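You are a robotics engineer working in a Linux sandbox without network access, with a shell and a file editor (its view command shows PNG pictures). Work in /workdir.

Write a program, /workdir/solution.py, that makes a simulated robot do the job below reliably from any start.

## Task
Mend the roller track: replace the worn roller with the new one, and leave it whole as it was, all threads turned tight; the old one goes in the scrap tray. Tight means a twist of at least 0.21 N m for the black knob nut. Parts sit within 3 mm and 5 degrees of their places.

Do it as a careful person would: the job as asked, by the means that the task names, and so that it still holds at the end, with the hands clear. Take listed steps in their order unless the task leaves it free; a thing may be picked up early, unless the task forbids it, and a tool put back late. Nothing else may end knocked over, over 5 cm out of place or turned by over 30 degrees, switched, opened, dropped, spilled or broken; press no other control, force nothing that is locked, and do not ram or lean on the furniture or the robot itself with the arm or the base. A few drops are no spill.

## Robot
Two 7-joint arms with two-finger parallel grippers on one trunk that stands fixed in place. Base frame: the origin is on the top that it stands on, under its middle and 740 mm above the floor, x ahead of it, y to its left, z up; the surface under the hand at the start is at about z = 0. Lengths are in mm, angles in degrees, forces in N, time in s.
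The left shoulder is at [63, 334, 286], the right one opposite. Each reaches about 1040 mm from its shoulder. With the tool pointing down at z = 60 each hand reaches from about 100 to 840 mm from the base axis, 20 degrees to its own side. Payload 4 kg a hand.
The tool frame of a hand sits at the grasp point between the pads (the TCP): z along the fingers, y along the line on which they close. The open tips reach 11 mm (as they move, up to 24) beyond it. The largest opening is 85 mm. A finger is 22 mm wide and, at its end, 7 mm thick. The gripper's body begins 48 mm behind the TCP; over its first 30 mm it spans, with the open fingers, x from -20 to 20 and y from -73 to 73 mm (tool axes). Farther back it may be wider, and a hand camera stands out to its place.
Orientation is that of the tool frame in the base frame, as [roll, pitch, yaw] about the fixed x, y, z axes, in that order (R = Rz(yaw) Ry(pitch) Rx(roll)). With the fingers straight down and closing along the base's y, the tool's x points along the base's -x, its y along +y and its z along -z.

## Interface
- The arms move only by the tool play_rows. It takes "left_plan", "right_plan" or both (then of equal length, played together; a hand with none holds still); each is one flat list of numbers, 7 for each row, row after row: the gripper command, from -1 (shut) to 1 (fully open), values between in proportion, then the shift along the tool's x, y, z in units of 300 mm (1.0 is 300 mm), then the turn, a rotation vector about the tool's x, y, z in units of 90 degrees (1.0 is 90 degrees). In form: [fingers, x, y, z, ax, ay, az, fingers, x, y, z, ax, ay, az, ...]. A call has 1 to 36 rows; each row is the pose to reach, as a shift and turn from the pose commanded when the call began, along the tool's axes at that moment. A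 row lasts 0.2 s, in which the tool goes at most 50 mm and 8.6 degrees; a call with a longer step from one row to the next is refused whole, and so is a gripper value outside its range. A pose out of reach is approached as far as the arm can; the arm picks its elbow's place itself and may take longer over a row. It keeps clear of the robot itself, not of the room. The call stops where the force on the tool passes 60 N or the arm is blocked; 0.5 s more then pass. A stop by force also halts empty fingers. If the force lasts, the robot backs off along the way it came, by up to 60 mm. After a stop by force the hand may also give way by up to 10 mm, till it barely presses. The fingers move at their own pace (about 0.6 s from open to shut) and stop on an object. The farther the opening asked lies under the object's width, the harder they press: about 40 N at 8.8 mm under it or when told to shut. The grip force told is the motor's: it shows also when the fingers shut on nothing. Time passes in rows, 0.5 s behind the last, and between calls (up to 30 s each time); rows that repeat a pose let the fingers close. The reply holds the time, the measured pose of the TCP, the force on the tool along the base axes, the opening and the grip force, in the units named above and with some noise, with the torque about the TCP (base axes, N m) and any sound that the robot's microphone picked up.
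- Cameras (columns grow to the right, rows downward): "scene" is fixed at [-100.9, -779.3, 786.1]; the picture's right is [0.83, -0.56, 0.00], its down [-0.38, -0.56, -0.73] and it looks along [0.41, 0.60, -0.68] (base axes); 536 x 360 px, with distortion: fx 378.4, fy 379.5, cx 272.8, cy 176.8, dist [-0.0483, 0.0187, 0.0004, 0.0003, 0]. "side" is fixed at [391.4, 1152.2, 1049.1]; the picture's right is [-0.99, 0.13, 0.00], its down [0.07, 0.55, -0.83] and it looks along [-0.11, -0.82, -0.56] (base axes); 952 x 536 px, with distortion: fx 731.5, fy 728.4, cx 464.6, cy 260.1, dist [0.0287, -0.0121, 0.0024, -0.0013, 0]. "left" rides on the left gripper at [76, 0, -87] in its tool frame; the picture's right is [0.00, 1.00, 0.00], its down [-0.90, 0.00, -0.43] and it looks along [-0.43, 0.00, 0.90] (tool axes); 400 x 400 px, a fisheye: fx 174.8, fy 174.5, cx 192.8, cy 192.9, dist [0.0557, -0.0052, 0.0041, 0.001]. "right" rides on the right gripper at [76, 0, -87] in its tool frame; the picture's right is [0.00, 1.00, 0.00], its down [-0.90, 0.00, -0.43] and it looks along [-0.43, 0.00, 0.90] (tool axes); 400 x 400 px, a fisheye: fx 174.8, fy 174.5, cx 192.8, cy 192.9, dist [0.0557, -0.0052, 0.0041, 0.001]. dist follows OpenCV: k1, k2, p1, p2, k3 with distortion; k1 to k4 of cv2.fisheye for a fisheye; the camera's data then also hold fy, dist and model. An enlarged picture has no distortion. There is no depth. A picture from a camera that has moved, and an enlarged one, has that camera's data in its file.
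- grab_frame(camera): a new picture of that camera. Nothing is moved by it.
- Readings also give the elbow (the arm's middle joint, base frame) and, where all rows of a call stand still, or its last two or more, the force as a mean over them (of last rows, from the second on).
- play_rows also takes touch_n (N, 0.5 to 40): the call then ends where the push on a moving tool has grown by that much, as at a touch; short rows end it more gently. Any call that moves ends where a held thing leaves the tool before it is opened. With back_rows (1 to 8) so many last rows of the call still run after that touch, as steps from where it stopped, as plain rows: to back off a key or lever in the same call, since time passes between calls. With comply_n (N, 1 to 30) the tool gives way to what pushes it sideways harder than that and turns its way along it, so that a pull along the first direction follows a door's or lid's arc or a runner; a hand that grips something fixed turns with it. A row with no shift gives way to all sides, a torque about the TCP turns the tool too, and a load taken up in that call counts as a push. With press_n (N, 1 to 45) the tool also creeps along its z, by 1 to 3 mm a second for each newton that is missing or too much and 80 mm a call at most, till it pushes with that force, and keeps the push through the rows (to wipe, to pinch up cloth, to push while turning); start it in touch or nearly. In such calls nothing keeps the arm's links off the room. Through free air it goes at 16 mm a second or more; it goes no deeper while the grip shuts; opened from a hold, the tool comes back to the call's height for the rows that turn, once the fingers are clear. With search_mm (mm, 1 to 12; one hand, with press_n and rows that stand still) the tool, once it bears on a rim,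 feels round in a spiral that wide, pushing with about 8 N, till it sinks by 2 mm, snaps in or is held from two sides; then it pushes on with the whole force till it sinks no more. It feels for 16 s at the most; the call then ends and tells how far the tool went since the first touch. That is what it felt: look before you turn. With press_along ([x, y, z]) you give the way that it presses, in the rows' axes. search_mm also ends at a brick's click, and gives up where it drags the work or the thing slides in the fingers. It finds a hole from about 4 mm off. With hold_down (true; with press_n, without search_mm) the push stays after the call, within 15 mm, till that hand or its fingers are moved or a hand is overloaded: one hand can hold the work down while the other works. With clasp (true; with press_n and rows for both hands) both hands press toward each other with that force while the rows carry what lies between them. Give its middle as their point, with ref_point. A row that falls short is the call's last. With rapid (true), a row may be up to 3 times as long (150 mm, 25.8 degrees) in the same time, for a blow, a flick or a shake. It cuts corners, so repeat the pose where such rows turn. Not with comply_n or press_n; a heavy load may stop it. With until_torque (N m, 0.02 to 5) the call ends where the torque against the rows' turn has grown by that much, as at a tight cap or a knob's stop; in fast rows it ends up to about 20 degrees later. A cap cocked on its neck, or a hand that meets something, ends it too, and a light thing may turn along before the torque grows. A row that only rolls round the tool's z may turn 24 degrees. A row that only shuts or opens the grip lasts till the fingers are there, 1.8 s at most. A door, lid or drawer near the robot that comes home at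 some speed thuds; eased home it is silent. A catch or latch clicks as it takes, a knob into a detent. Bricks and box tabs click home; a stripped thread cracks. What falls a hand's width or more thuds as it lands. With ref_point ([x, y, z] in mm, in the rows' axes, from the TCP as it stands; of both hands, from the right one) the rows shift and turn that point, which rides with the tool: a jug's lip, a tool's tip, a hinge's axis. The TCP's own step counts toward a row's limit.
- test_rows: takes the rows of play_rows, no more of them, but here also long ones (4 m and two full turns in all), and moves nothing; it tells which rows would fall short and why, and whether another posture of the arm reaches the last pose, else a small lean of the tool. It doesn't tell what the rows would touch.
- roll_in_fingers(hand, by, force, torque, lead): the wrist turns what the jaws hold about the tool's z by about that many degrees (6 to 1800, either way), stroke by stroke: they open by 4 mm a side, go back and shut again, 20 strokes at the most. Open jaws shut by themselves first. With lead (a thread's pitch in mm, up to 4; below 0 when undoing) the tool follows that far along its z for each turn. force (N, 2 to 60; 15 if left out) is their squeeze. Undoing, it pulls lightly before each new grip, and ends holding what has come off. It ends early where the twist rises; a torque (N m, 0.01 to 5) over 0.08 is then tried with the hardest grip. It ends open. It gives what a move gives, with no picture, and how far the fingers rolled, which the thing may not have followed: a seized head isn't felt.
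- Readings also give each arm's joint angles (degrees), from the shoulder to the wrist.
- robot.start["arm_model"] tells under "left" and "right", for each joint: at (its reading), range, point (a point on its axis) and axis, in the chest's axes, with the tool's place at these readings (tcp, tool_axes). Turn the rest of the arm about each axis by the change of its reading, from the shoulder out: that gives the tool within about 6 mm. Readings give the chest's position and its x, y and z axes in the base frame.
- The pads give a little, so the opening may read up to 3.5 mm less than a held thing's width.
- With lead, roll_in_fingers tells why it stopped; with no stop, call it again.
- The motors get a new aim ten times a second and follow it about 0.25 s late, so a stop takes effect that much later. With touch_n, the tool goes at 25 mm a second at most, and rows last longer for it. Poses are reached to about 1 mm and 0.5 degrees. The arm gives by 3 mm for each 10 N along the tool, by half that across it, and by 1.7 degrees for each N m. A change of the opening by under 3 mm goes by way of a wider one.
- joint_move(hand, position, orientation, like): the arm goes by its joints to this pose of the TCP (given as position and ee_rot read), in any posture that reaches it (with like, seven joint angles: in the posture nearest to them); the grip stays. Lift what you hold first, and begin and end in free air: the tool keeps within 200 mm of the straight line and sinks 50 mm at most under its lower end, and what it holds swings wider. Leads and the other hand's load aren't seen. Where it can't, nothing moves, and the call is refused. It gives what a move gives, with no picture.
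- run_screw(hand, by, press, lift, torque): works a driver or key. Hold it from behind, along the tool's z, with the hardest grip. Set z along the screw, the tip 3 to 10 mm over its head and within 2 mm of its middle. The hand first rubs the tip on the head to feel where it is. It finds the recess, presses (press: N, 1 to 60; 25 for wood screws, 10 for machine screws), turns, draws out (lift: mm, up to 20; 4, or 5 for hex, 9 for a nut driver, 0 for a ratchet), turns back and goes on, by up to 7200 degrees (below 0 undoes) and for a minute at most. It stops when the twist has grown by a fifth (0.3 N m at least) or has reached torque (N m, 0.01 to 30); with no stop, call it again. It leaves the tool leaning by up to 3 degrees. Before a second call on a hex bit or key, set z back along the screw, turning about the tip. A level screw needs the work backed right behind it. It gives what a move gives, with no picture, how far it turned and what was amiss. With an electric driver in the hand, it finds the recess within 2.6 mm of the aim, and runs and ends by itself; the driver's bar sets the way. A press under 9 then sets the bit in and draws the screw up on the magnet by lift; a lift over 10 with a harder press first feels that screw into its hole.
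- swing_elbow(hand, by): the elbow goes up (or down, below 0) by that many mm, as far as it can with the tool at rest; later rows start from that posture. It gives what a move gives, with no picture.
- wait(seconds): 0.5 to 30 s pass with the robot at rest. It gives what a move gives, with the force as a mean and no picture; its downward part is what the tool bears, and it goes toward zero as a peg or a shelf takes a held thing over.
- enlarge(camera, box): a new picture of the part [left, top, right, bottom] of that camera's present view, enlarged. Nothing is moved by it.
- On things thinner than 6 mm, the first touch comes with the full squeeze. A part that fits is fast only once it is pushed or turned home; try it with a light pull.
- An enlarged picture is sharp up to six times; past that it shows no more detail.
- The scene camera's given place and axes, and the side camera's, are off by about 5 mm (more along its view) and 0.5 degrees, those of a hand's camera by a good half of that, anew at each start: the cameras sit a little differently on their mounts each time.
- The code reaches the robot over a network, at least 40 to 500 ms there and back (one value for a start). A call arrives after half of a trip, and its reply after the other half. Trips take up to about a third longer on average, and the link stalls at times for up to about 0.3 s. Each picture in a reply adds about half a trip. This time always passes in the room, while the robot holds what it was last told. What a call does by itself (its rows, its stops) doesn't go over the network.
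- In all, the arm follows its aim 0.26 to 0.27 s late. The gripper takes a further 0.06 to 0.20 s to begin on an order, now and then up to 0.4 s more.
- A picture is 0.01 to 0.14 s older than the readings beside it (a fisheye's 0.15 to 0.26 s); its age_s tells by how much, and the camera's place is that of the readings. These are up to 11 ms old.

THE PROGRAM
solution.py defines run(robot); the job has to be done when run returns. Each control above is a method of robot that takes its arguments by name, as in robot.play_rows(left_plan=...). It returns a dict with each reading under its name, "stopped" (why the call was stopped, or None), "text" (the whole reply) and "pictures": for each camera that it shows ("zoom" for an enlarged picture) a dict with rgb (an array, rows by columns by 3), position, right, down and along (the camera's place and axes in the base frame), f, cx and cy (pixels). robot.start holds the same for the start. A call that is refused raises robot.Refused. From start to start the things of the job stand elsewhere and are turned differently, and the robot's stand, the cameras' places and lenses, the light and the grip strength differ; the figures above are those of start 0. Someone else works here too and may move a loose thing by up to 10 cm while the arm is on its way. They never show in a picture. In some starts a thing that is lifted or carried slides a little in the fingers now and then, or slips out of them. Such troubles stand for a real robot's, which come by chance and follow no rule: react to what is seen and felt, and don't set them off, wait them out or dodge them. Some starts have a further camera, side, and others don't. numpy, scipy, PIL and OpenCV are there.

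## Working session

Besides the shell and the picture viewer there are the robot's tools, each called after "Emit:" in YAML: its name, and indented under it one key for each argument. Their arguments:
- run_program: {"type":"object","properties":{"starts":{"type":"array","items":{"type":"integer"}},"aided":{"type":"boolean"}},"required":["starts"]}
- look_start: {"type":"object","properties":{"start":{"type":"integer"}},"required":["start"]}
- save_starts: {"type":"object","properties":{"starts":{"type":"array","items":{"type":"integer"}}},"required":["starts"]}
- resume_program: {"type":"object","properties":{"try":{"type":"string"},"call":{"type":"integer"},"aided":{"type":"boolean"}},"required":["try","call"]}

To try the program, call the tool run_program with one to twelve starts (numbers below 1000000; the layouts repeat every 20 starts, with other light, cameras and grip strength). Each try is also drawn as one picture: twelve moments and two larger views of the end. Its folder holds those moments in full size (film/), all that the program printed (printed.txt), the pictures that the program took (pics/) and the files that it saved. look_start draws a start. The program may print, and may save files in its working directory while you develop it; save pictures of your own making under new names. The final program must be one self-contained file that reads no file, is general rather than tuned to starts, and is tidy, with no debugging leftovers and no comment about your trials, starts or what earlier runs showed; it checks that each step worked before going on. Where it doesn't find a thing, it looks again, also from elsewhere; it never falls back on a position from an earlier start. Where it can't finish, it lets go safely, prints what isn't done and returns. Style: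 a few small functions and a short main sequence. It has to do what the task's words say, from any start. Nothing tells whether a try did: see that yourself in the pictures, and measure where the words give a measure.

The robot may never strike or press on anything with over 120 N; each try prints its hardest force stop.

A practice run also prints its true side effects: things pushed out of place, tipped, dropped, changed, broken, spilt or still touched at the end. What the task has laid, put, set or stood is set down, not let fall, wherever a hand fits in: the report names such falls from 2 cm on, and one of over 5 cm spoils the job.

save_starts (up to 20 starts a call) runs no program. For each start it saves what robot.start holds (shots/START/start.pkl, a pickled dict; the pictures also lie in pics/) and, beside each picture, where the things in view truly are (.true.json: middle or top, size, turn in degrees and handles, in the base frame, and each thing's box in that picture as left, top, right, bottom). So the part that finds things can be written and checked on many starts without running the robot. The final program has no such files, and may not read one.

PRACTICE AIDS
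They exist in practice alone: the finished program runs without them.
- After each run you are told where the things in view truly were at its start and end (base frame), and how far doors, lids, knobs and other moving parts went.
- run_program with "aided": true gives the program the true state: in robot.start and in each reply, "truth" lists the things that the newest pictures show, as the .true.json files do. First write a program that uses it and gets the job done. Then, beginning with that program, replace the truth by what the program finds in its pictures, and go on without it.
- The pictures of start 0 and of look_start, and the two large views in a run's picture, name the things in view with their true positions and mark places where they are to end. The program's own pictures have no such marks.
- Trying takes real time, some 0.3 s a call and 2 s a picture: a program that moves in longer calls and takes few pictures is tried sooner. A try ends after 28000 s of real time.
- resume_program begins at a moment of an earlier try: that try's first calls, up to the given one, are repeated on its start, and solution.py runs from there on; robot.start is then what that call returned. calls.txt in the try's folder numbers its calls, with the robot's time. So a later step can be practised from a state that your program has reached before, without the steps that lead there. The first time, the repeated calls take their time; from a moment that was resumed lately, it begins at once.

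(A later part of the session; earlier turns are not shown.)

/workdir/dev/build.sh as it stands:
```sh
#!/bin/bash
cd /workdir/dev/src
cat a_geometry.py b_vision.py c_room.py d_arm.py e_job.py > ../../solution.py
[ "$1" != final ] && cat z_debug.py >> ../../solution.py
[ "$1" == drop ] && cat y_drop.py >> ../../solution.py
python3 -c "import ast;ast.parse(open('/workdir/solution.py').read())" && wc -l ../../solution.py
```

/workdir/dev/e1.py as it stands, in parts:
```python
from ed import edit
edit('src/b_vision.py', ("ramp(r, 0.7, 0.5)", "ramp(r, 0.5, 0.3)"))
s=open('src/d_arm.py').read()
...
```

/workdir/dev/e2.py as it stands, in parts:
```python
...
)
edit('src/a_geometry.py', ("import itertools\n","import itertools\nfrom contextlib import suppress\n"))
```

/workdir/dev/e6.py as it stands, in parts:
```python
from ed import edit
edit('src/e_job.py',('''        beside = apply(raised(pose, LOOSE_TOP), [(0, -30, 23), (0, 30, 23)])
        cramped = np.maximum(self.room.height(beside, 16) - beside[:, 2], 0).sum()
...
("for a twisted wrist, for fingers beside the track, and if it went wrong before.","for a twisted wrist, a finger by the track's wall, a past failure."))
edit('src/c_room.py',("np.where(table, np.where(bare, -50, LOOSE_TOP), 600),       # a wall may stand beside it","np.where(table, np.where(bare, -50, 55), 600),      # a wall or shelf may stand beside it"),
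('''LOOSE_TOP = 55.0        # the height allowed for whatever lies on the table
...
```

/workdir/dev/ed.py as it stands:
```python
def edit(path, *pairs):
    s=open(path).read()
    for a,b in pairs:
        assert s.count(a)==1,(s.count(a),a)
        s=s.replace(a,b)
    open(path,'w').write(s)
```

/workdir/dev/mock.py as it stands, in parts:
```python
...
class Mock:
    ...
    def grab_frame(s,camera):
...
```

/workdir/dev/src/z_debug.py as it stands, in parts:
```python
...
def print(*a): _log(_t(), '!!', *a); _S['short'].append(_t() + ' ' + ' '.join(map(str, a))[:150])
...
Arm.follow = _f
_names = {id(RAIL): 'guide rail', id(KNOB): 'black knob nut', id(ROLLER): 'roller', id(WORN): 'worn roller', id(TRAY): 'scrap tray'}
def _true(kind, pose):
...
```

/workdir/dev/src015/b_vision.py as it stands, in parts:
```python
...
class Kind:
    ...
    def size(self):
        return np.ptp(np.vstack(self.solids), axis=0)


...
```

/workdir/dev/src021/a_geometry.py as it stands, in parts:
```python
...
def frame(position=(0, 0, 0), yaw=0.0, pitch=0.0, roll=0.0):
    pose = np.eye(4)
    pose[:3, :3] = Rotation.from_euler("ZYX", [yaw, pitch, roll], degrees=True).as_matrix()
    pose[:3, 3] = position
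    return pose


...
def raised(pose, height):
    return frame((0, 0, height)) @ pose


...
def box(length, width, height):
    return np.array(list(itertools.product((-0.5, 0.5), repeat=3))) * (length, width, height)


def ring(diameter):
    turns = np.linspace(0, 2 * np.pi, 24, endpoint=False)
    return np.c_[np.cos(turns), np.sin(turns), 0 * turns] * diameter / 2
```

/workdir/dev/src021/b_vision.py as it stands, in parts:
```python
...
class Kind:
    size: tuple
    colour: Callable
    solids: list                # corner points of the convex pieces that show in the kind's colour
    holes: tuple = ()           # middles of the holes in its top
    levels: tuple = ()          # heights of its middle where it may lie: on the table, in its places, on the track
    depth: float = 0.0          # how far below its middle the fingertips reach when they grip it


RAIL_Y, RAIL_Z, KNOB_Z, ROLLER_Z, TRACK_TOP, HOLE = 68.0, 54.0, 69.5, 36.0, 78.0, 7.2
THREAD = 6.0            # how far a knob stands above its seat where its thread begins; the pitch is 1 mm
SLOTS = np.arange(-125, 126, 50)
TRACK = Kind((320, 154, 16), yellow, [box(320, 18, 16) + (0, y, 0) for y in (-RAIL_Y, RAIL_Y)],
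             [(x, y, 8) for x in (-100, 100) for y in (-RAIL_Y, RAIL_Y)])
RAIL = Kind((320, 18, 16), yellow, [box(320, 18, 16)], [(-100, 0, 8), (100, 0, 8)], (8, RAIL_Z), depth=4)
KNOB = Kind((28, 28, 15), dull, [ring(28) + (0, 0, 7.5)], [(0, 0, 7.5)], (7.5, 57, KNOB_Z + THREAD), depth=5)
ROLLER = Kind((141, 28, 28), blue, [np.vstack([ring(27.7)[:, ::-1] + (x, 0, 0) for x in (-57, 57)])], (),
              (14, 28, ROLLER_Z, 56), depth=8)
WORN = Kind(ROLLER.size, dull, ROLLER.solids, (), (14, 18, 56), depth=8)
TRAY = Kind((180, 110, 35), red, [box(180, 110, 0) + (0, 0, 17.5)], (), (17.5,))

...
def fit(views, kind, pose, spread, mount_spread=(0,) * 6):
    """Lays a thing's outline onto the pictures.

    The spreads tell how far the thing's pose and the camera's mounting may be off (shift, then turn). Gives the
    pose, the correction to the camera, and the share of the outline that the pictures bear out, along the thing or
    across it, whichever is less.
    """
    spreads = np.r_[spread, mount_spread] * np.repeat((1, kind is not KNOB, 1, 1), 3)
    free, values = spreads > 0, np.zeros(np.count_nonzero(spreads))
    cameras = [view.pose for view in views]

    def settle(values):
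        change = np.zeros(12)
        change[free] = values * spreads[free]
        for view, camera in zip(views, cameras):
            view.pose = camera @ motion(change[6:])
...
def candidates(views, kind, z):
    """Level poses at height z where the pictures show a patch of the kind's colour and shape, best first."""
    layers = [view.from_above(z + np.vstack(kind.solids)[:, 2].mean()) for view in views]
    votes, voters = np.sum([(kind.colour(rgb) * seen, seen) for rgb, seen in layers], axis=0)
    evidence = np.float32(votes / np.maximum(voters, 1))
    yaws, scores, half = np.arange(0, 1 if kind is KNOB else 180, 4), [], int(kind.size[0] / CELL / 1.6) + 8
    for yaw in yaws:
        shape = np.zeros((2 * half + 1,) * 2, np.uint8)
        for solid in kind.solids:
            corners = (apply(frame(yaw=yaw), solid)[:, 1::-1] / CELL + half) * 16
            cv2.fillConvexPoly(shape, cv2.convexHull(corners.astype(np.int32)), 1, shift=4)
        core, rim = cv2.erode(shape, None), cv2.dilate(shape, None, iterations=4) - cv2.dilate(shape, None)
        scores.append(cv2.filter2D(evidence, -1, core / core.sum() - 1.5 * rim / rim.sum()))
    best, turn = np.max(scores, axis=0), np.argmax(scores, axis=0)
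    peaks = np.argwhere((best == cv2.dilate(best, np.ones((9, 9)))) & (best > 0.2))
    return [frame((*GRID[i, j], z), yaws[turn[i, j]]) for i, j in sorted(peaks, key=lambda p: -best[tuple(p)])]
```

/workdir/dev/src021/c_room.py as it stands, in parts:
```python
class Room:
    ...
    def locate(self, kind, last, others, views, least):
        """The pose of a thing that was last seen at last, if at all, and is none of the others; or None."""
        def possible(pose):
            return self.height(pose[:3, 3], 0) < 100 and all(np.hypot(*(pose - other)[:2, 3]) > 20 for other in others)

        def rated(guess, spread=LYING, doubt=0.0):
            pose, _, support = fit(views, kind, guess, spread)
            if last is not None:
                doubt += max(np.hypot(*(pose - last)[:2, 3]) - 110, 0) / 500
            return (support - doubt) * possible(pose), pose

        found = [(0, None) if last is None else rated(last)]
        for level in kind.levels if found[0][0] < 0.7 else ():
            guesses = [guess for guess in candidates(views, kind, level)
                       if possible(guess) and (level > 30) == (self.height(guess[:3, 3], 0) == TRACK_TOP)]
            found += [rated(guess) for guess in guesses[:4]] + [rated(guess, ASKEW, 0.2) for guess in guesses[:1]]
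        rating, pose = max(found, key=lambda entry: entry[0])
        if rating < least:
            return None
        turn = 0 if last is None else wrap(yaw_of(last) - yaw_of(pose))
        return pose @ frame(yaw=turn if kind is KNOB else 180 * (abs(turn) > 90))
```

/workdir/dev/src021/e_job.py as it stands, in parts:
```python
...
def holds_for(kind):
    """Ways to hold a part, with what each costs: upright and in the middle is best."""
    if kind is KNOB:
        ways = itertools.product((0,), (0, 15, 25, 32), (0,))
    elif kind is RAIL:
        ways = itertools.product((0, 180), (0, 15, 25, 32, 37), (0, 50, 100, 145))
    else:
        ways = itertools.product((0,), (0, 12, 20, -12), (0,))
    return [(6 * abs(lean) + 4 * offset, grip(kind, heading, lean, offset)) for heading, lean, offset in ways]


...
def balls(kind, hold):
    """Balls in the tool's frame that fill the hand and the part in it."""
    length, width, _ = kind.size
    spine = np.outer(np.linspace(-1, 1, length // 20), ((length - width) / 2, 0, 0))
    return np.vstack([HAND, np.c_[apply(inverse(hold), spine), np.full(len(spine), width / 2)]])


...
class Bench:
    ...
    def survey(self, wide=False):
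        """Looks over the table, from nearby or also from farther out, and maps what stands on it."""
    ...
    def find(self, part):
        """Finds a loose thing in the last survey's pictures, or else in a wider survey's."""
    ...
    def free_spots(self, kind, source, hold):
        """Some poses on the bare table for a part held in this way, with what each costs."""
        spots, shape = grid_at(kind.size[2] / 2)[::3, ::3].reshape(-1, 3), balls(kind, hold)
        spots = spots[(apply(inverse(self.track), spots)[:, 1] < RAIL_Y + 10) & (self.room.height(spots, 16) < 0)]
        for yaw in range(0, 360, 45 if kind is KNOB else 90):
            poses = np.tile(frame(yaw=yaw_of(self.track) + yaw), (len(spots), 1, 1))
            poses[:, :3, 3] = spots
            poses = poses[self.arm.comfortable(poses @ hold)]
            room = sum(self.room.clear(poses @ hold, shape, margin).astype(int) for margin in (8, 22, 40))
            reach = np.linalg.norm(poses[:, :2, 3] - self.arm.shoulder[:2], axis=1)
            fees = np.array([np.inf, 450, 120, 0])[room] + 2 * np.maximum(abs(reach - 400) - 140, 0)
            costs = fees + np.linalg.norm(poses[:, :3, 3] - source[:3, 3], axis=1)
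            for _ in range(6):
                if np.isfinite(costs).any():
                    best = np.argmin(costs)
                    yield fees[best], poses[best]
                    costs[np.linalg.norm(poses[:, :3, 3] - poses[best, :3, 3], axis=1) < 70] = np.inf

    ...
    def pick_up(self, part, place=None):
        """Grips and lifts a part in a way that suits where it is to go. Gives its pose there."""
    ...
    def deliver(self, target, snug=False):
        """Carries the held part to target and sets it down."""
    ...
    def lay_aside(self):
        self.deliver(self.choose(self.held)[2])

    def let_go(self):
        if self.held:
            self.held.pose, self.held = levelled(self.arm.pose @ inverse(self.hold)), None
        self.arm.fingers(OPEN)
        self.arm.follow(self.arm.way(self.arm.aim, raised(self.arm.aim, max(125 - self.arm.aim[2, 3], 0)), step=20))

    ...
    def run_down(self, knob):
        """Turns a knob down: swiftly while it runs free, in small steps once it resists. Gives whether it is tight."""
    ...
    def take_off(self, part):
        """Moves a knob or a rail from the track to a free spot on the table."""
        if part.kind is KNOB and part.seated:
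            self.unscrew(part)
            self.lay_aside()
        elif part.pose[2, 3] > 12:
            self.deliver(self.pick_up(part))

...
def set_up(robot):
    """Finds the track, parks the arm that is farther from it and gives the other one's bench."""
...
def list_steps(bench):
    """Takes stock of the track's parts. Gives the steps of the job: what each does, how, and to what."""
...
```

View /tmp/m.png

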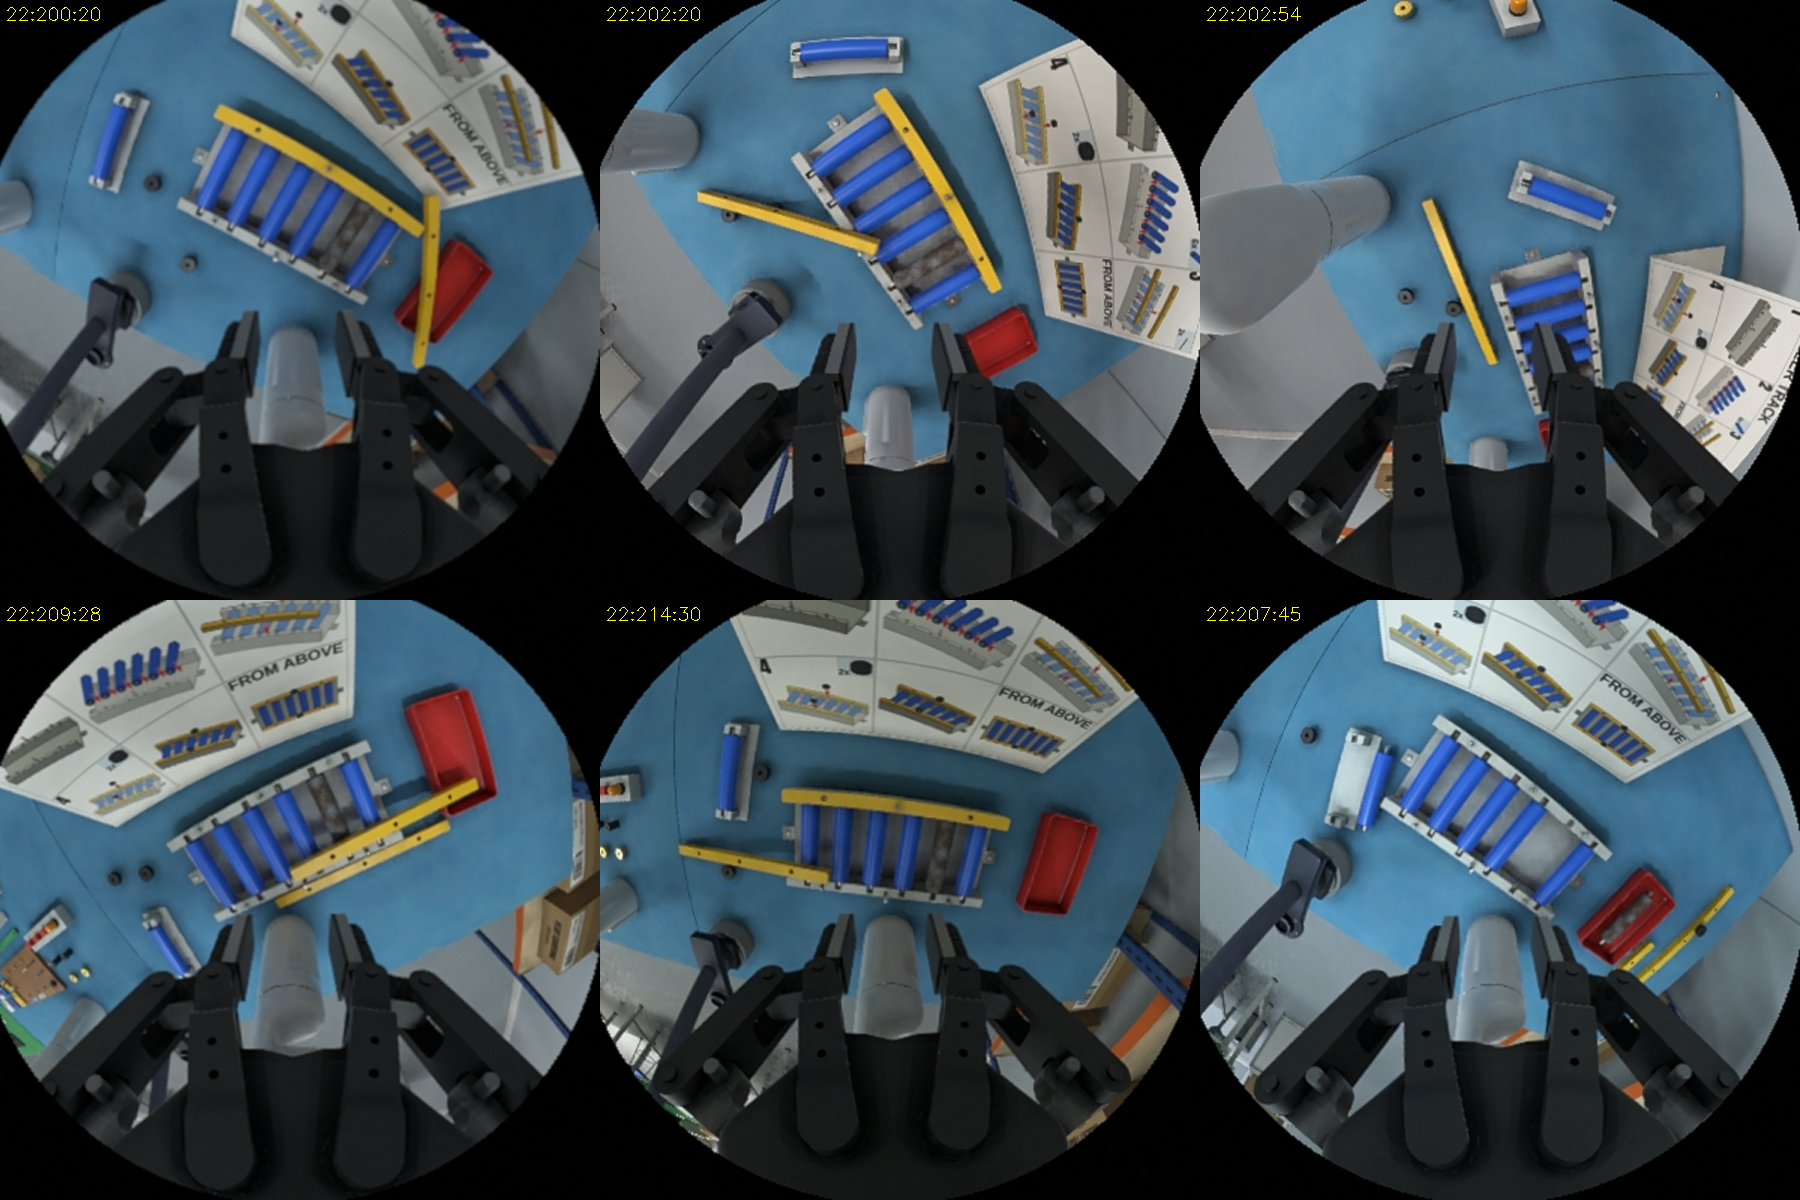

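```bash
cd /workdir/dev && cat > e7.py <<'E'
from ed import edit
edit('src/a_geometry.py',
('''    depth: float = 0.0          # how far below its middle the fingertips reach when they grip it
''','''    depth: float = 0.0          # how far below its middle the fingertips reach when they grip it
    righting: tuple = ()        # for a thing that lies the wrong way: a turn to give it, and the kind it then is

    @property
    def round(self):
        return self.size[0] == self.size[1]
'''),
('''TRAY = Kind(''','''RAIL_ON_SIDE = Kind((320, 16, 18), yellow, [box(320, 16, 18)], (), (9,), 4, (frame(roll=52), RAIL))
KNOB_ON_RIM = Kind((15, 28, 27), dull, [np.vstack([ring(28)[:, ::-1] + (x, 0, 0) for x in (-7.5, 2.5)])], (),
                   (13.5, 75.5), 8, (frame(pitch=90), KNOB))
KNOB_ON_HEAD = Kind(KNOB.size, dull, [ring(28) + (0, 0, 2.5)], KNOB.holes, (7.5,), 7, (frame(pitch=90), KNOB_ON_RIM))
TRAY = Kind('''))
edit('src/b_vision.py',
('(1, kind is not KNOB, 1, 1)','(1, not kind.round, 1, 1)'),
('1 if kind is KNOB else 180','1 if kind.round else 180'))
edit('src/c_room.py',
('turn if kind is KNOB else','turn if kind.round else'))
edit('src/e_job.py',
('''    elif kind is RAIL:
        ways = itertools.product((0, 180)''','''    elif kind in (KNOB_ON_RIM, KNOB_ON_HEAD):
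        ways = ((0, -45, -5), (180, 45, 5))
    elif kind in (RAIL, RAIL_ON_SIDE):
        ways = itertools.product((0, 180)'''),
('4 * offset, grip','4 * abs(offset), grip'),
('''    if kind is KNOB:
        return [(0, pose @ frame(yaw=yaw)) for yaw in range(0, 360, 30)]
    if kind is RAIL:
        return [(0, pose)]
    return [(10 * abs(roll), pose @ frame(yaw=yaw, roll=roll)) for yaw in (0, 180) for roll in (0, -20, 20)]
''','''    if kind in (ROLLER, WORN):
        return [(10 * abs(roll), pose @ frame(yaw=yaw, roll=roll)) for yaw in (0, 180) for roll in (0, -20, 20)]
    return [(0, pose @ frame(yaw=yaw)) for yaw in range(0, 360, 30 if kind.round else 360)]
'''),
('np.linspace(-1, 1, length // 20)','np.linspace(-1, 1, max(length // 20, 1))'),
('45 if kind is KNOB else 90','45 if kind.size[0] < 30 else 90'),
)
E
python3 e7.py && cd .. && dev/build.sh final && cat >> solution.py <<'E'
def _knob(robot):
    T = [t for t in robot.grab_frame(camera="right")["truth"] if "knob" in t["name"] and t["centre"][2] < 30]
    print(T)
    return T[0]
def _turn(bench, k):
    bench.survey(); bench.find(k)
    bench.pick_up(k)
    turn, k.kind = k.kind.righting
    bench.hold = turn @ bench.hold
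    bench.lay_aside()
    _knob(bench.arm.robot)
def run(robot):
    bench = set_up(robot); todo = list_steps(bench); arm = bench.arm
    k = todo[0][1]
    bench.take_off(k)
    k.kind = KNOB_ON_HEAD
    _turn(bench, k); _turn(bench, k)
    bench.survey(); bench.find(k)
    bench.deliver(bench.pick_up(k, raised(k.home, THREAD)), snug=True)
    k.seated = True
    print([t for t in robot.grab_frame(camera="right")["truth"] if "knob" in t["name"]])
    print(bench.run_down(k), k.turns)
    bench.let_go()
    print([t for t in robot.grab_frame(camera="right")["truth"] if "knob" in t["name"]])
E
sed -i "s/id(TRAY): 'scrap tray'}/id(TRAY): 'scrap tray', id(KNOB_ON_RIM): 'black knob nut', id(KNOB_ON_HEAD): 'black knob nut', id(RAIL_ON_SIDE): 'guide rail'}/; s/\[:150\])/[:330])/" dev/src/z_debug.py; cat dev/src/z_debug.py >> solution.py
```

```text
Traceback (most recent call last):
  File "/workdir/dev/e7.py", line 2, in <module>
    edit('src/a_geometry.py',
    ~~~~^^^^^^^^^^^^^^^^^^^^^
  File "/workdir/dev/ed.py", line 4, in edit
    assert s.count(a)==1,(s.count(a),a)
           ^^^^^^^^^^^^^
AssertionError: (0, '    depth: float = 0.0          # how far below its middle the fingertips reach when they grip it\n')
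sed: can't read dev/src/z_debug.py: No such file or directory
cat: dev/src/z_debug.py: No such file or directory
```

Emit:
run_program:
  starts: [6]
  aided: true

```text
start 6: the program ran to its end; ended at 190 s after 60 calls; force stops 0; side effects: none; picture: runs/027_start6/film.png
truly, at the start (base frame, mm): roller middle [290.0, 115.0, 36.0], turned -90.0 degrees; roller middle [290.0, 65.0, 36.0], turned -90.0 degrees; roller middle [290.0, 15.0, 36.0], turned -90.0 degrees; roller middle [290.0, -35.0, 36.0], turned -90.0 degrees; roller middle [206.0, 275.0, 28.0], turned -72.0 degrees; roller middle [290.0, -135.0, 36.0], turned -90.0 degrees; guide rail middle [222.0, -10.0, 54.0], turned -90.0 degrees; guide rail middle [358.0, -10.0, 54.0], turned -90.0 degrees; black knob nut middle [222.0, -10.0, 70.0], turned -90.0 degrees; black knob nut middle [358.0, -10.0, 70.0], turned -90.0 degrees; worn roller middle [290.0, -85.0, 36.0], turned -90.0 degrees; scrap tray top [300.0, -310.0, 4.0], turned -90.0 degrees; leaflet middle [501.0, 21.0, 133.0], turned -90.0 degrees; scrap tray middle [300.0, -310.0, 18.0], turned -90.0 degrees; signal lamp middle [370.0, 520.0, 45.0], turned -90.0 degrees; roller rest middle [206.0, 276.0, 17.0], turned -72.0 degrees
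truly, at the end (base frame, mm): roller middle [290.0, 115.0, 36.0], turned -90.0 degrees; roller middle [290.0, 65.0, 36.0], turned -90.0 degrees; roller middle [290.0, 15.0, 36.0], turned -90.0 degrees; roller middle [290.0, -35.0, 36.0], turned -90.0 degrees; roller middle [206.0, 275.0, 28.0], turned -72.0 degrees; roller middle [290.0, -135.0, 36.0], turned -90.0 degrees; guide rail middle [222.0, -10.0, 54.0], turned -90.0 degrees; guide rail middle [358.0, -10.0, 54.0], turned -90.0 degrees; black knob nut middle [330.0, -480.0, 8.0], turned 179.0 degrees; black knob nut middle [358.0, -10.0, 70.0], turned -90.0 degrees; worn roller middle [290.0, -85.0, 36.0], turned -90.0 degrees; scrap tray top [300.0, -310.0, 4.0], turned -90.0 degrees; scrap tray middle [300.0, -310.0, 18.0], turned -90.0 degrees; thumb nut middle [225.0, 595.0, 8.0], turned -90.0 degrees; spacer sleeve middle [290.0, 600.0, 15.0], turned -90.0 degrees; contact head middle [370.0, 620.0, 29.0], turned -90.0 degrees
 170.1 [{'name': 'black knob nut', 'centre': [330.0, -480.0, 8.0], 'size': [28.0, 28.0, 15.0], 'yaw': 179.0, 'tilt': 0, 'foot_top_z': [0.0, 15.0]}]
 186.5 [{'name': 'black knob nut', 'centre': [330.0, -480.0, 8.0], 'size': [28.0, 28.0, 15.0], 'yaw': 179.0, 'tilt': 0, 'foot_top_z': [0.0, 15.0]}]
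  File "solution.py", line 1011, in run
    arm.move(above(src, hold))
    ~~~~~~~~^^^^^^^^^^^^^^^^^^
  File "solution.py", line 462, in move
    self.glide(self.way(self.aim, goal, step))
    ~~~~~~~~~~^^^^^^^^^^^^^^^^^^^^^^^^^^^^^^^^
  File "solution.py", line 457, in glide
    raise Unfinished("the arm did not get where it was sent")
<run_path>.Unfinished: the arm did not get where it was sent
 
END  190.1 searches 0
```

```bash
cd /workdir/dev && cat ed.py; grep -n 'class Kind' src/*.py; head -5 src/b_vision.py
```

```text
def edit(path, *pairs):
    s=open(path).read()
    for a,b in pairs:
        assert s.count(a)==1,(s.count(a),a)
        s=s.replace(a,b)
    open(path,'w').write(s)
src/b_vision.py:34:class Kind:

# ---------------------------------------------------------------- the things, as drawn on the leaflet

def ramp(value, zero, one):
    return np.clip((value - zero) / (one - zero), 0, 1)
```

```bash
cd /workdir/dev && sed -i "s#edit('src/a_geometry.py'#edit('src/b_vision.py'#" e7.py && python3 e7.py && cd .. && dev/build.sh final && cat >> solution.py <<'E'
def _knob(robot):
    T = [t for t in robot.grab_frame(camera="right")["truth"] if "knob" in t["name"] and t["centre"][2] < 30]
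    print(T)
    return T[0]
def _turn(bench, k):
    bench.survey(); bench.find(k)
    bench.pick_up(k)
    turn, k.kind = k.kind.righting
    bench.hold = turn @ bench.hold
    bench.lay_aside()
    _knob(bench.arm.robot)
def run(robot):
    bench = set_up(robot); todo = list_steps(bench); arm = bench.arm
    k = todo[0][1]
    bench.take_off(k)
    k.kind = KNOB_ON_HEAD
    _turn(bench, k); _turn(bench, k)
    bench.survey(); bench.find(k)
    bench.deliver(bench.pick_up(k, raised(k.home, THREAD)), snug=True)
    k.seated = True
    print([t for t in robot.grab_frame(camera="right")["truth"] if "knob" in t["name"]])
    print(bench.run_down(k), k.turns)
    bench.let_go()
    print([t for t in robot.grab_frame(camera="right")["truth"] if "knob" in t["name"]])
E
cd /workdir; sed -i "s/id(TRAY): 'scrap tray'}/id(TRAY): 'scrap tray', id(KNOB_ON_RIM): 'black knob nut', id(KNOB_ON_HEAD): 'black knob nut', id(RAIL_ON_SIDE): 'guide rail'}/; s/\[:150\])/[:330])/" dev/src/z_debug.py; cat dev/src/z_debug.py >> solution.py; python3 -c "
import runpy; d=runpy.run_path('solution.py'); print(d['KNOB_ON_RIM'].size, '_turn' in d)"
```

```text
991 ../../solution.py
(15, 28, 27) True
```

Emit:
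run_program:
  starts: [6,4]
  aided: true

```text
start 6: the program ran to its end; ended at 187 s after 52 calls; force stops 0; side effects: none; picture: runs/028_start6/film.png
truly, at the start (base frame, mm): roller middle [290.0, 115.0, 36.0], turned -90.0 degrees; roller middle [290.0, 65.0, 36.0], turned -90.0 degrees; roller middle [290.0, 15.0, 36.0], turned -90.0 degrees; roller middle [290.0, -35.0, 36.0], turned -90.0 degrees; roller middle [206.0, 275.0, 28.0], turned -72.0 degrees; roller middle [290.0, -135.0, 36.0], turned -90.0 degrees; guide rail middle [222.0, -10.0, 54.0], turned -90.0 degrees; guide rail middle [358.0, -10.0, 54.0], turned -90.0 degrees; black knob nut middle [222.0, -10.0, 70.0], turned -90.0 degrees; black knob nut middle [358.0, -10.0, 70.0], turned -90.0 degrees; worn roller middle [290.0, -85.0, 36.0], turned -90.0 degrees; scrap tray top [300.0, -310.0, 4.0], turned -90.0 degrees; leaflet middle [501.0, 21.0, 133.0], turned -90.0 degrees; scrap tray middle [300.0, -310.0, 18.0], turned -90.0 degrees; signal lamp middle [370.0, 520.0, 45.0], turned -90.0 degrees; roller rest middle [206.0, 276.0, 17.0], turned -72.0 degrees
truly, at the end (base frame, mm): roller middle [290.0, 115.0, 36.0], turned -90.0 degrees; roller middle [290.0, 65.0, 36.0], turned -90.0 degrees; roller middle [290.0, 15.0, 36.0], turned -90.0 degrees; roller middle [290.0, -35.0, 36.0], turned -90.0 degrees; roller middle [206.0, 275.0, 28.0], turned -72.0 degrees; roller middle [290.0, -135.0, 36.0], turned -90.0 degrees; guide rail middle [222.0, -10.0, 54.0], turned -90.0 degrees; guide rail middle [358.0, -10.0, 54.0], turned -90.0 degrees; black knob nut middle [137.0, 112.0, 8.0], turned -58.0 degrees; black knob nut middle [358.0,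 -10.0, 70.0], turned -90.0 degrees; worn roller middle [290.0, -85.0, 36.0], turned -90.0 degrees; scrap tray top [300.0, -310.0, 4.0], turned -90.0 degrees; scrap tray middle [300.0, -310.0, 18.0], turned -90.0 degrees; thumb nut middle [225.0, 595.0, 8.0], turned -90.0 degrees; spacer sleeve middle [290.0, 600.0, 15.0], turned -90.0 degrees; contact head middle [370.0, 620.0, 29.0], turned -90.0 degrees
   ~~~~~~~~~~~~~^^^
  File "solution.py", line 731, in pick_up
    source, hold, target = self.choose(part, place)
                           ~~~~~~~~~~~^^^^^^^^^^^^^
  File "solution.py", line 1066, in g
    out = f(self, *a, **k)
  File "solution.py", line 704, in choose
    raise Unfinished(f"there is no way to move the {part.name}")
<run_path>.Unfinished: there is no way to move the near knob
 
END  186.8 searches 0

start 4: the program ran to its end; ended at 360 s after 102 calls; force stops 0; side effects: none; picture: runs/028_start4/film.png
truly, at the start (base frame, mm): roller middle [240.0, -135.0, 36.0], turned -90.0 degrees; roller middle [240.0, -185.0, 36.0], turned -90.0 degrees; roller middle [240.0, -235.0, 36.0], turned -90.0 degrees; roller middle [240.0, -285.0, 36.0], turned -90.0 degrees; roller middle [303.0, 35.0, 28.0], turned -79.0 degrees; roller middle [240.0, -385.0, 36.0], turned -90.0 degrees; guide rail middle [172.0, -260.0, 54.0], turned -90.0 degrees; guide rail middle [308.0, -260.0, 54.0], turned -90.0 degrees; black knob nut middle [172.0, -260.0, 70.0], turned -90.0 degrees; black knob nut middle [308.0, -260.0, 70.0], turned -90.0 degrees; worn roller middle [240.0, -335.0, 36.0], turned -90.0 degrees; scrap tray top [250.0, -560.0, 4.0], turned -90.0 degrees; leaflet middle [474.0, -287.0, 133.0], turned -92.0 degrees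; scrap tray middle [250.0, -560.0, 18.0], turned -90.0 degrees; roller rest middle [303.0, 36.0, 17.0], turned -79.0 degrees; signal lamp middle [320.0, 270.0, 45.0], turned -90.0 degrees
truly, at the end (base frame, mm): roller middle [240.0, -135.0, 36.0], turned -90.0 degrees; roller middle [240.0, -185.0, 36.0], turned -90.0 degrees; roller middle [240.0, -235.0, 36.0], turned -90.0 degrees; roller middle [240.0, -285.0, 36.0], turned -90.0 degrees; roller middle [303.0, 35.0, 28.0], turned -79.0 degrees; roller middle [240.0, -385.0, 36.0], turned -90.0 degrees; guide rail middle [172.0, -260.0, 54.0], turned -90.0 degrees; guide rail middle [308.0, -260.0, 54.0], turned -90.0 degrees; black knob nut middle [208.0, 160.0, 13.0], turned -90.0 degrees; black knob nut middle [308.0, -260.0, 70.0], turned -90.0 degrees; worn roller middle [240.0, -335.0, 36.0], turned -90.0 degrees; scrap tray top [250.0, -560.0, 4.0], turned -90.0 degrees; signal lamp middle [320.0, 270.0, 45.0], turned -90.0 degrees; roller rest middle [303.0, 36.0, 17.0], turned -79.0 degrees; contact head middle [320.0, 320.0, 29.0], turned -90.0 degrees; spacer sleeve middle [240.0, 350.0, 15.0], turned -90.0 degrees
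 321.6 [{'name': 'black knob nut', 'centre': [208.0, 160.0, 13.0], 'size': [28.0, 28.0, 15.0], 'yaw': -90.0, 'tilt': 90, 'foot_top_z': [-5.0, 31.0]}]
", line 739, in pick_up
    self.arm.move(above(source, hold))
    ~~~~~~~~~~~~~^^^^^^^^^^^^^^^^^^^^^
  File "solution.py", line 471, in move
    self.glide(self.way(self.aim, goal, step))
    ~~~~~~~~~~^^^^^^^^^^^^^^^^^^^^^^^^^^^^^^^^
  File "solution.py", line 466, in glide
    raise Unfinished("the arm did not get where it was sent")
<run_path>.Unfinished: the arm did not get where it was sent
 
END  359.6 searches 0
```

```bash
cd /workdir && for s in 6 4; do echo == $s; grep -v 'until_torque\|take_posture.*True' runs/028_start$s/log.txt | grep -v '^ *File\|^ *[~^]' | tail -32 | cut -c1-330; done
```

```text
== 6
  36.9   fit v004 track guess [288. -16.  54. -92.   0.   0.] -> [289.7 -10.4  54.  -90.1   0.    0. ] sup 0.86 None [0.06, -3.03, -3.77, -0.11, 0.06, 0.0]
  36.9 > survey  
  49.3   fit v007 roller guess [200. 280.  14.  20.   0.   0.] -> [199.4 280.5  14.   17.1   0.    0. ] sup 0.42 ('TRUE', [206.0, 275.0, 28.0], -72.0, 90) 
  49.3   locate roller 10 fits -> [204.4 274.6  28.   18.3   0.    0. ] ('TRUE', [206.0, 275.0, 28.0], -72.0, 90)
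  49.3   fit v007 scrap tray guess [ 300.  -312.    17.5    0.     0.     0. ] -> [ 300.  -311.9   17.5    0.1    0.     0. ] sup 0.86 None 
  49.3   locate scrap tray 2 fits -> [ 300.  -311.9   17.5    0.1    0.     0. ] None
  49.3 > take_off near knob 
  73.6    f 7 ['touch_n'] [221.6 -10.4  87.5 -76.9   0.   -0.2] lag [0.1 0.1 0.5] F [-0.2, 0.1, 0.8] Tz 0.02 gap 38.6 0.2 J [  62   27   -1  121    0   33 -140]  
  74.9   take_hold near knob (0, 140)
 158.6    f 5 ['touch_n'] [222.   -9.9 119.1 203.    0.2   0.1] lag [-0.3 -0.4 -0.6] F [0.6, 0.2, -0.5] Tz 0.0 gap 27.1 46.0 J [ 16  49 -76 117  56  63  84]  
 158.6   choose near knob pick [221.7 -10.3 118.5 203.2   0.   -0. ] place [136.  112.   26.  179.9   0.   -0. ] target [136.  112.    7.5 179.9   0.    0. ]
 169.8    f 33 ['touch_n'] [136.6 112.1  26.  180.1   0.   -0.2] lag [-0.6 -0.1 -5. ] F [-0.3, -0.4, 1.4] Tz -0.01 gap 27.1 46.1 J [ 46  58 -56 105  60  54  49] stopped in row 33 (right hand): the force on the tool changed by as much as was asked; the commanded pose now lies on the row's li 
 169.8   lower  True
 173.1 > survey  
 186.8   fit v010 black knob nut guess [136.  112.    7.5 179.9   0.    0. ] -> [135.4 113.7   7.5 179.9   0.    0. ] sup 0.82 ('TRUE', [137.0, 112.0, 8.0], -58.0, 0) 
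 186.8   locate black knob nut 1 fits -> [135.4 113.7   7.5 179.9   0.    0. ] ('TRUE', [137.0, 112.0, 8.0], -58.0, 0)
Traceback (most recent call last):
<run_path>.Unfinished: there is no way to move the near knob

== 4
 250.7    f 4 ['touch_n'] [ 169.5 -255.8  121.4   92.    24.8    0. ] lag [ 1.9  1.8 -0.5] F [0.3, -0.5, 0.1] Tz 0.01 gap 26.0 42.9 J [ 33  19 -36 142  27  50   0]  
 250.7   choose near knob pick [ 171.4 -254.   120.9   92.2   25.    -0. ] place [172.  -50.3  28.4  89.9  25.   -0. ] target [172.  -56.    7.5  89.9   0.    0. ]
 262.1    f 33 ['touch_n'] [170.6 -51.3  29.3  89.9  25.1   0. ] lag [ 1.4  1.  -5.9] F [0.0, 0.5, 0.6] Tz 0.0 gap 26.0 42.6 J [ 55  48 -29 110  30  57 -14] stopped in row 33 (right hand): the force on the tool changed by as much as was asked; the commanded pose now lies on the row's li 
 262.1   lower  True
 265.3 > survey  
 277.2   fit v010 black knob nut guess [172.  -56.    7.5  89.9   0.    0. ] -> [170.4 -54.9   7.5  89.9   0.    0. ] sup 0.97 ('TRUE', [171.0, -55.0, 8.0], 23.0, 0) 
 277.2   locate black knob nut 1 fits -> [170.4 -54.9   7.5  89.9   0.    0. ] ('TRUE', [171.0, -55.0, 8.0], 23.0, 0)
 285.8   choose near knob pick [170.4 -40.4  24.9  89.9  45.   -0. ] place [134.3  98.3  24.9  44.9  45.   -0. ] target [ 124.    88.     7.5 -135.1    0.     0. ]
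 288.6   fit v011 black knob nut guess [170.4 -54.9   7.5  89.9   0.    0. ] -> [171.2 -59.9   7.5  89.9   0.    0. ] sup 0.67 ('TRUE', [171.0, -55.0, 8.0], 23.0, 0) 
 288.6   locate black knob nut 6 fits -> [171.2 -59.9   7.5  89.9   0.    0. ] ('TRUE', [171.0, -55.0, 8.0], 23.0, 0)
 295.4    f 19 ['touch_n'] [171.5 -44.8  24.9  90.   45.1   0.1] lag [-0.3 -0.5 -0. ] F [-0.4, -0.4, -0.9] Tz -0.02 gap 38.2 0.0 J [84 58 11 92  2 75 14]  
 301.1    f 19 ['touch_n'] [172.  -44.8 117.3  90.   45.    0.1] lag [-0.8 -0.5  0.1] F [1.2, 0.8, 0.0] Tz -0.02 gap 26.2 43.2 J [85 47 12 92  3 85 16]  
 301.1   choose near knob pick [171.2 -45.3 117.4  89.9  45.   -0. ] place [190.6 160.   28.   -0.1 -45.   -0. ] target [208.  160.   13.5 179.9   0.    0. ]
 318.7    f 31 ['touch_n'] [190.8 160.2  24.8  -0.3 -45.2  -0. ] lag [-0.2 -0.2 -1.8] F [0.9, 1.0, 0.9] Tz -0.01 gap 26.2 42.9 J [ 101   56    1   95   57   55 -145] stopped in row 31 (right hand): the force on the tool changed by as much as was asked; the commanded pose now lies on the row's li 
 318.7   lower  True
 321.6 !! [{'name': 'black knob nut', 'centre': [208.0, 160.0, 13.0], 'size': [28.0, 28.0, 15.0], 'yaw': -90.0, 'tilt': 90, 'foot_top_z': [-5.0, 31.0]}]
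 321.6 > survey  
 337.9   fit v014 black knob nut guess [208.  160.   13.5 179.9   0.    0. ] -> [ 203.4  159.5   13.5 -179.     0.     0. ] sup 0.57 ('TRUE', [208.0, 160.0, 13.0], -90.0, 90) 
 337.9   locate black knob nut 11 fits -> [ 203.4  159.5   13.5 -179.     0.     0. ] ('TRUE', [208.0, 160.0, 13.0], -90.0, 90)
 351.1   choose near knob pick [218.  159.7  29.9   1.   45.   -0. ] place [210.5 160.   29.9  -0.1  45.   -0. ] target [196.  160.   13.5 179.9   0.    0. ]
 353.9   fit v015 black knob nut guess [ 203.4  159.5   13.5 -179.     0.     0. ] -> [ 204.3  160.    13.5 -176.4    0.     0. ] sup 0.10 ('TRUE', [208.0, 160.0, 13.0], -90.0, 90) 
 353.9   locate black knob nut 6 fits -> [ 207.8  162.1   13.5 -127.5    0.     0. ] ('TRUE', [208.0, 160.0, 13.0], -90.0, 90)
 359.6    f 8 [] [215.9 168.2 116.1  37.6  45.    0.2] lag [0.8 5.4 0.3] F [-0.3, -0.4, -0.3] Tz 0.0 gap 38.2 0.1 J [ 57  76 -26  27   0 117 -35]  ['right hand out of reach, approached as far as the arm can: row 6 (row 6: joint 6 at its end (1 is at the shoulder); short by 3.0 mm and 7.0 degrees)']
Traceback (most recent call last):
<run_path>.Unfinished: the arm did not get where it was sent
```

```bash
cd /workdir; ls; ls dev dev/src dev/src021; cat dev/build.sh; wc -l dev/src/*.py dev/src021/*.py
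```

```text
dev
pics
runs
shots
solution.py
start0
dev:
base.py
build.sh
c2.py
cal.py
cam.py
col.py
cr.py
e1.py
e2.py
e3.py
e4.py
e5.py
e6.py
e7.py
ed.py
es.py
ev.py
exp.sh
gm.py
lt.py
m.png
m_left.png
m_right.png
m_scene.png
mock.py
mockall.sh
mont.py
mv.py
ov.py
pl.py
pp.py
rm.py
rs.py
sl.py
sol_015.py
sol_021_debug.py
solution.py
src
src015
src021
sv.py
t1.py
tr.py
vv.py
x1.py
x2.py
zm.py

dev/src:
a_geometry.py
b_vision.py
c_room.py
d_arm.py
e_job.py
motion0.py
x_resume.py
y_drop.py
z_debug.py

dev/src021:
a_geometry.py
b_vision.py
c_room.py
d_arm.py
e_job.py
motion0.py
z_debug.py
#!/bin/bash
cd /workdir/dev/src
cat a_geometry.py b_vision.py c_room.py d_arm.py e_job.py > ../../solution.py
[ "$1" != final ] && cat z_debug.py >> ../../solution.py
[ "$1" == drop ] && cat y_drop.py >> ../../solution.py
python3 -c "import ast;ast.parse(open('/workdir/solution.py').read())" && wc -l ../../solution.py
    81 dev/src/a_geometry.py
   202 dev/src/b_vision.py
    63 dev/src/c_room.py
   160 dev/src/d_arm.py
   485 dev/src/e_job.py
   133 dev/src/motion0.py
    14 dev/src/x_resume.py
    22 dev/src/y_drop.py
    75 dev/src/z_debug.py
    81 dev/src021/a_geometry.py
   193 dev/src021/b_vision.py
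    63 dev/src021/c_room.py
   160 dev/src021/d_arm.py
   485 dev/src021/e_job.py
   133 dev/src021/motion0.py
    75 dev/src021/z_debug.py
  2425 total
```

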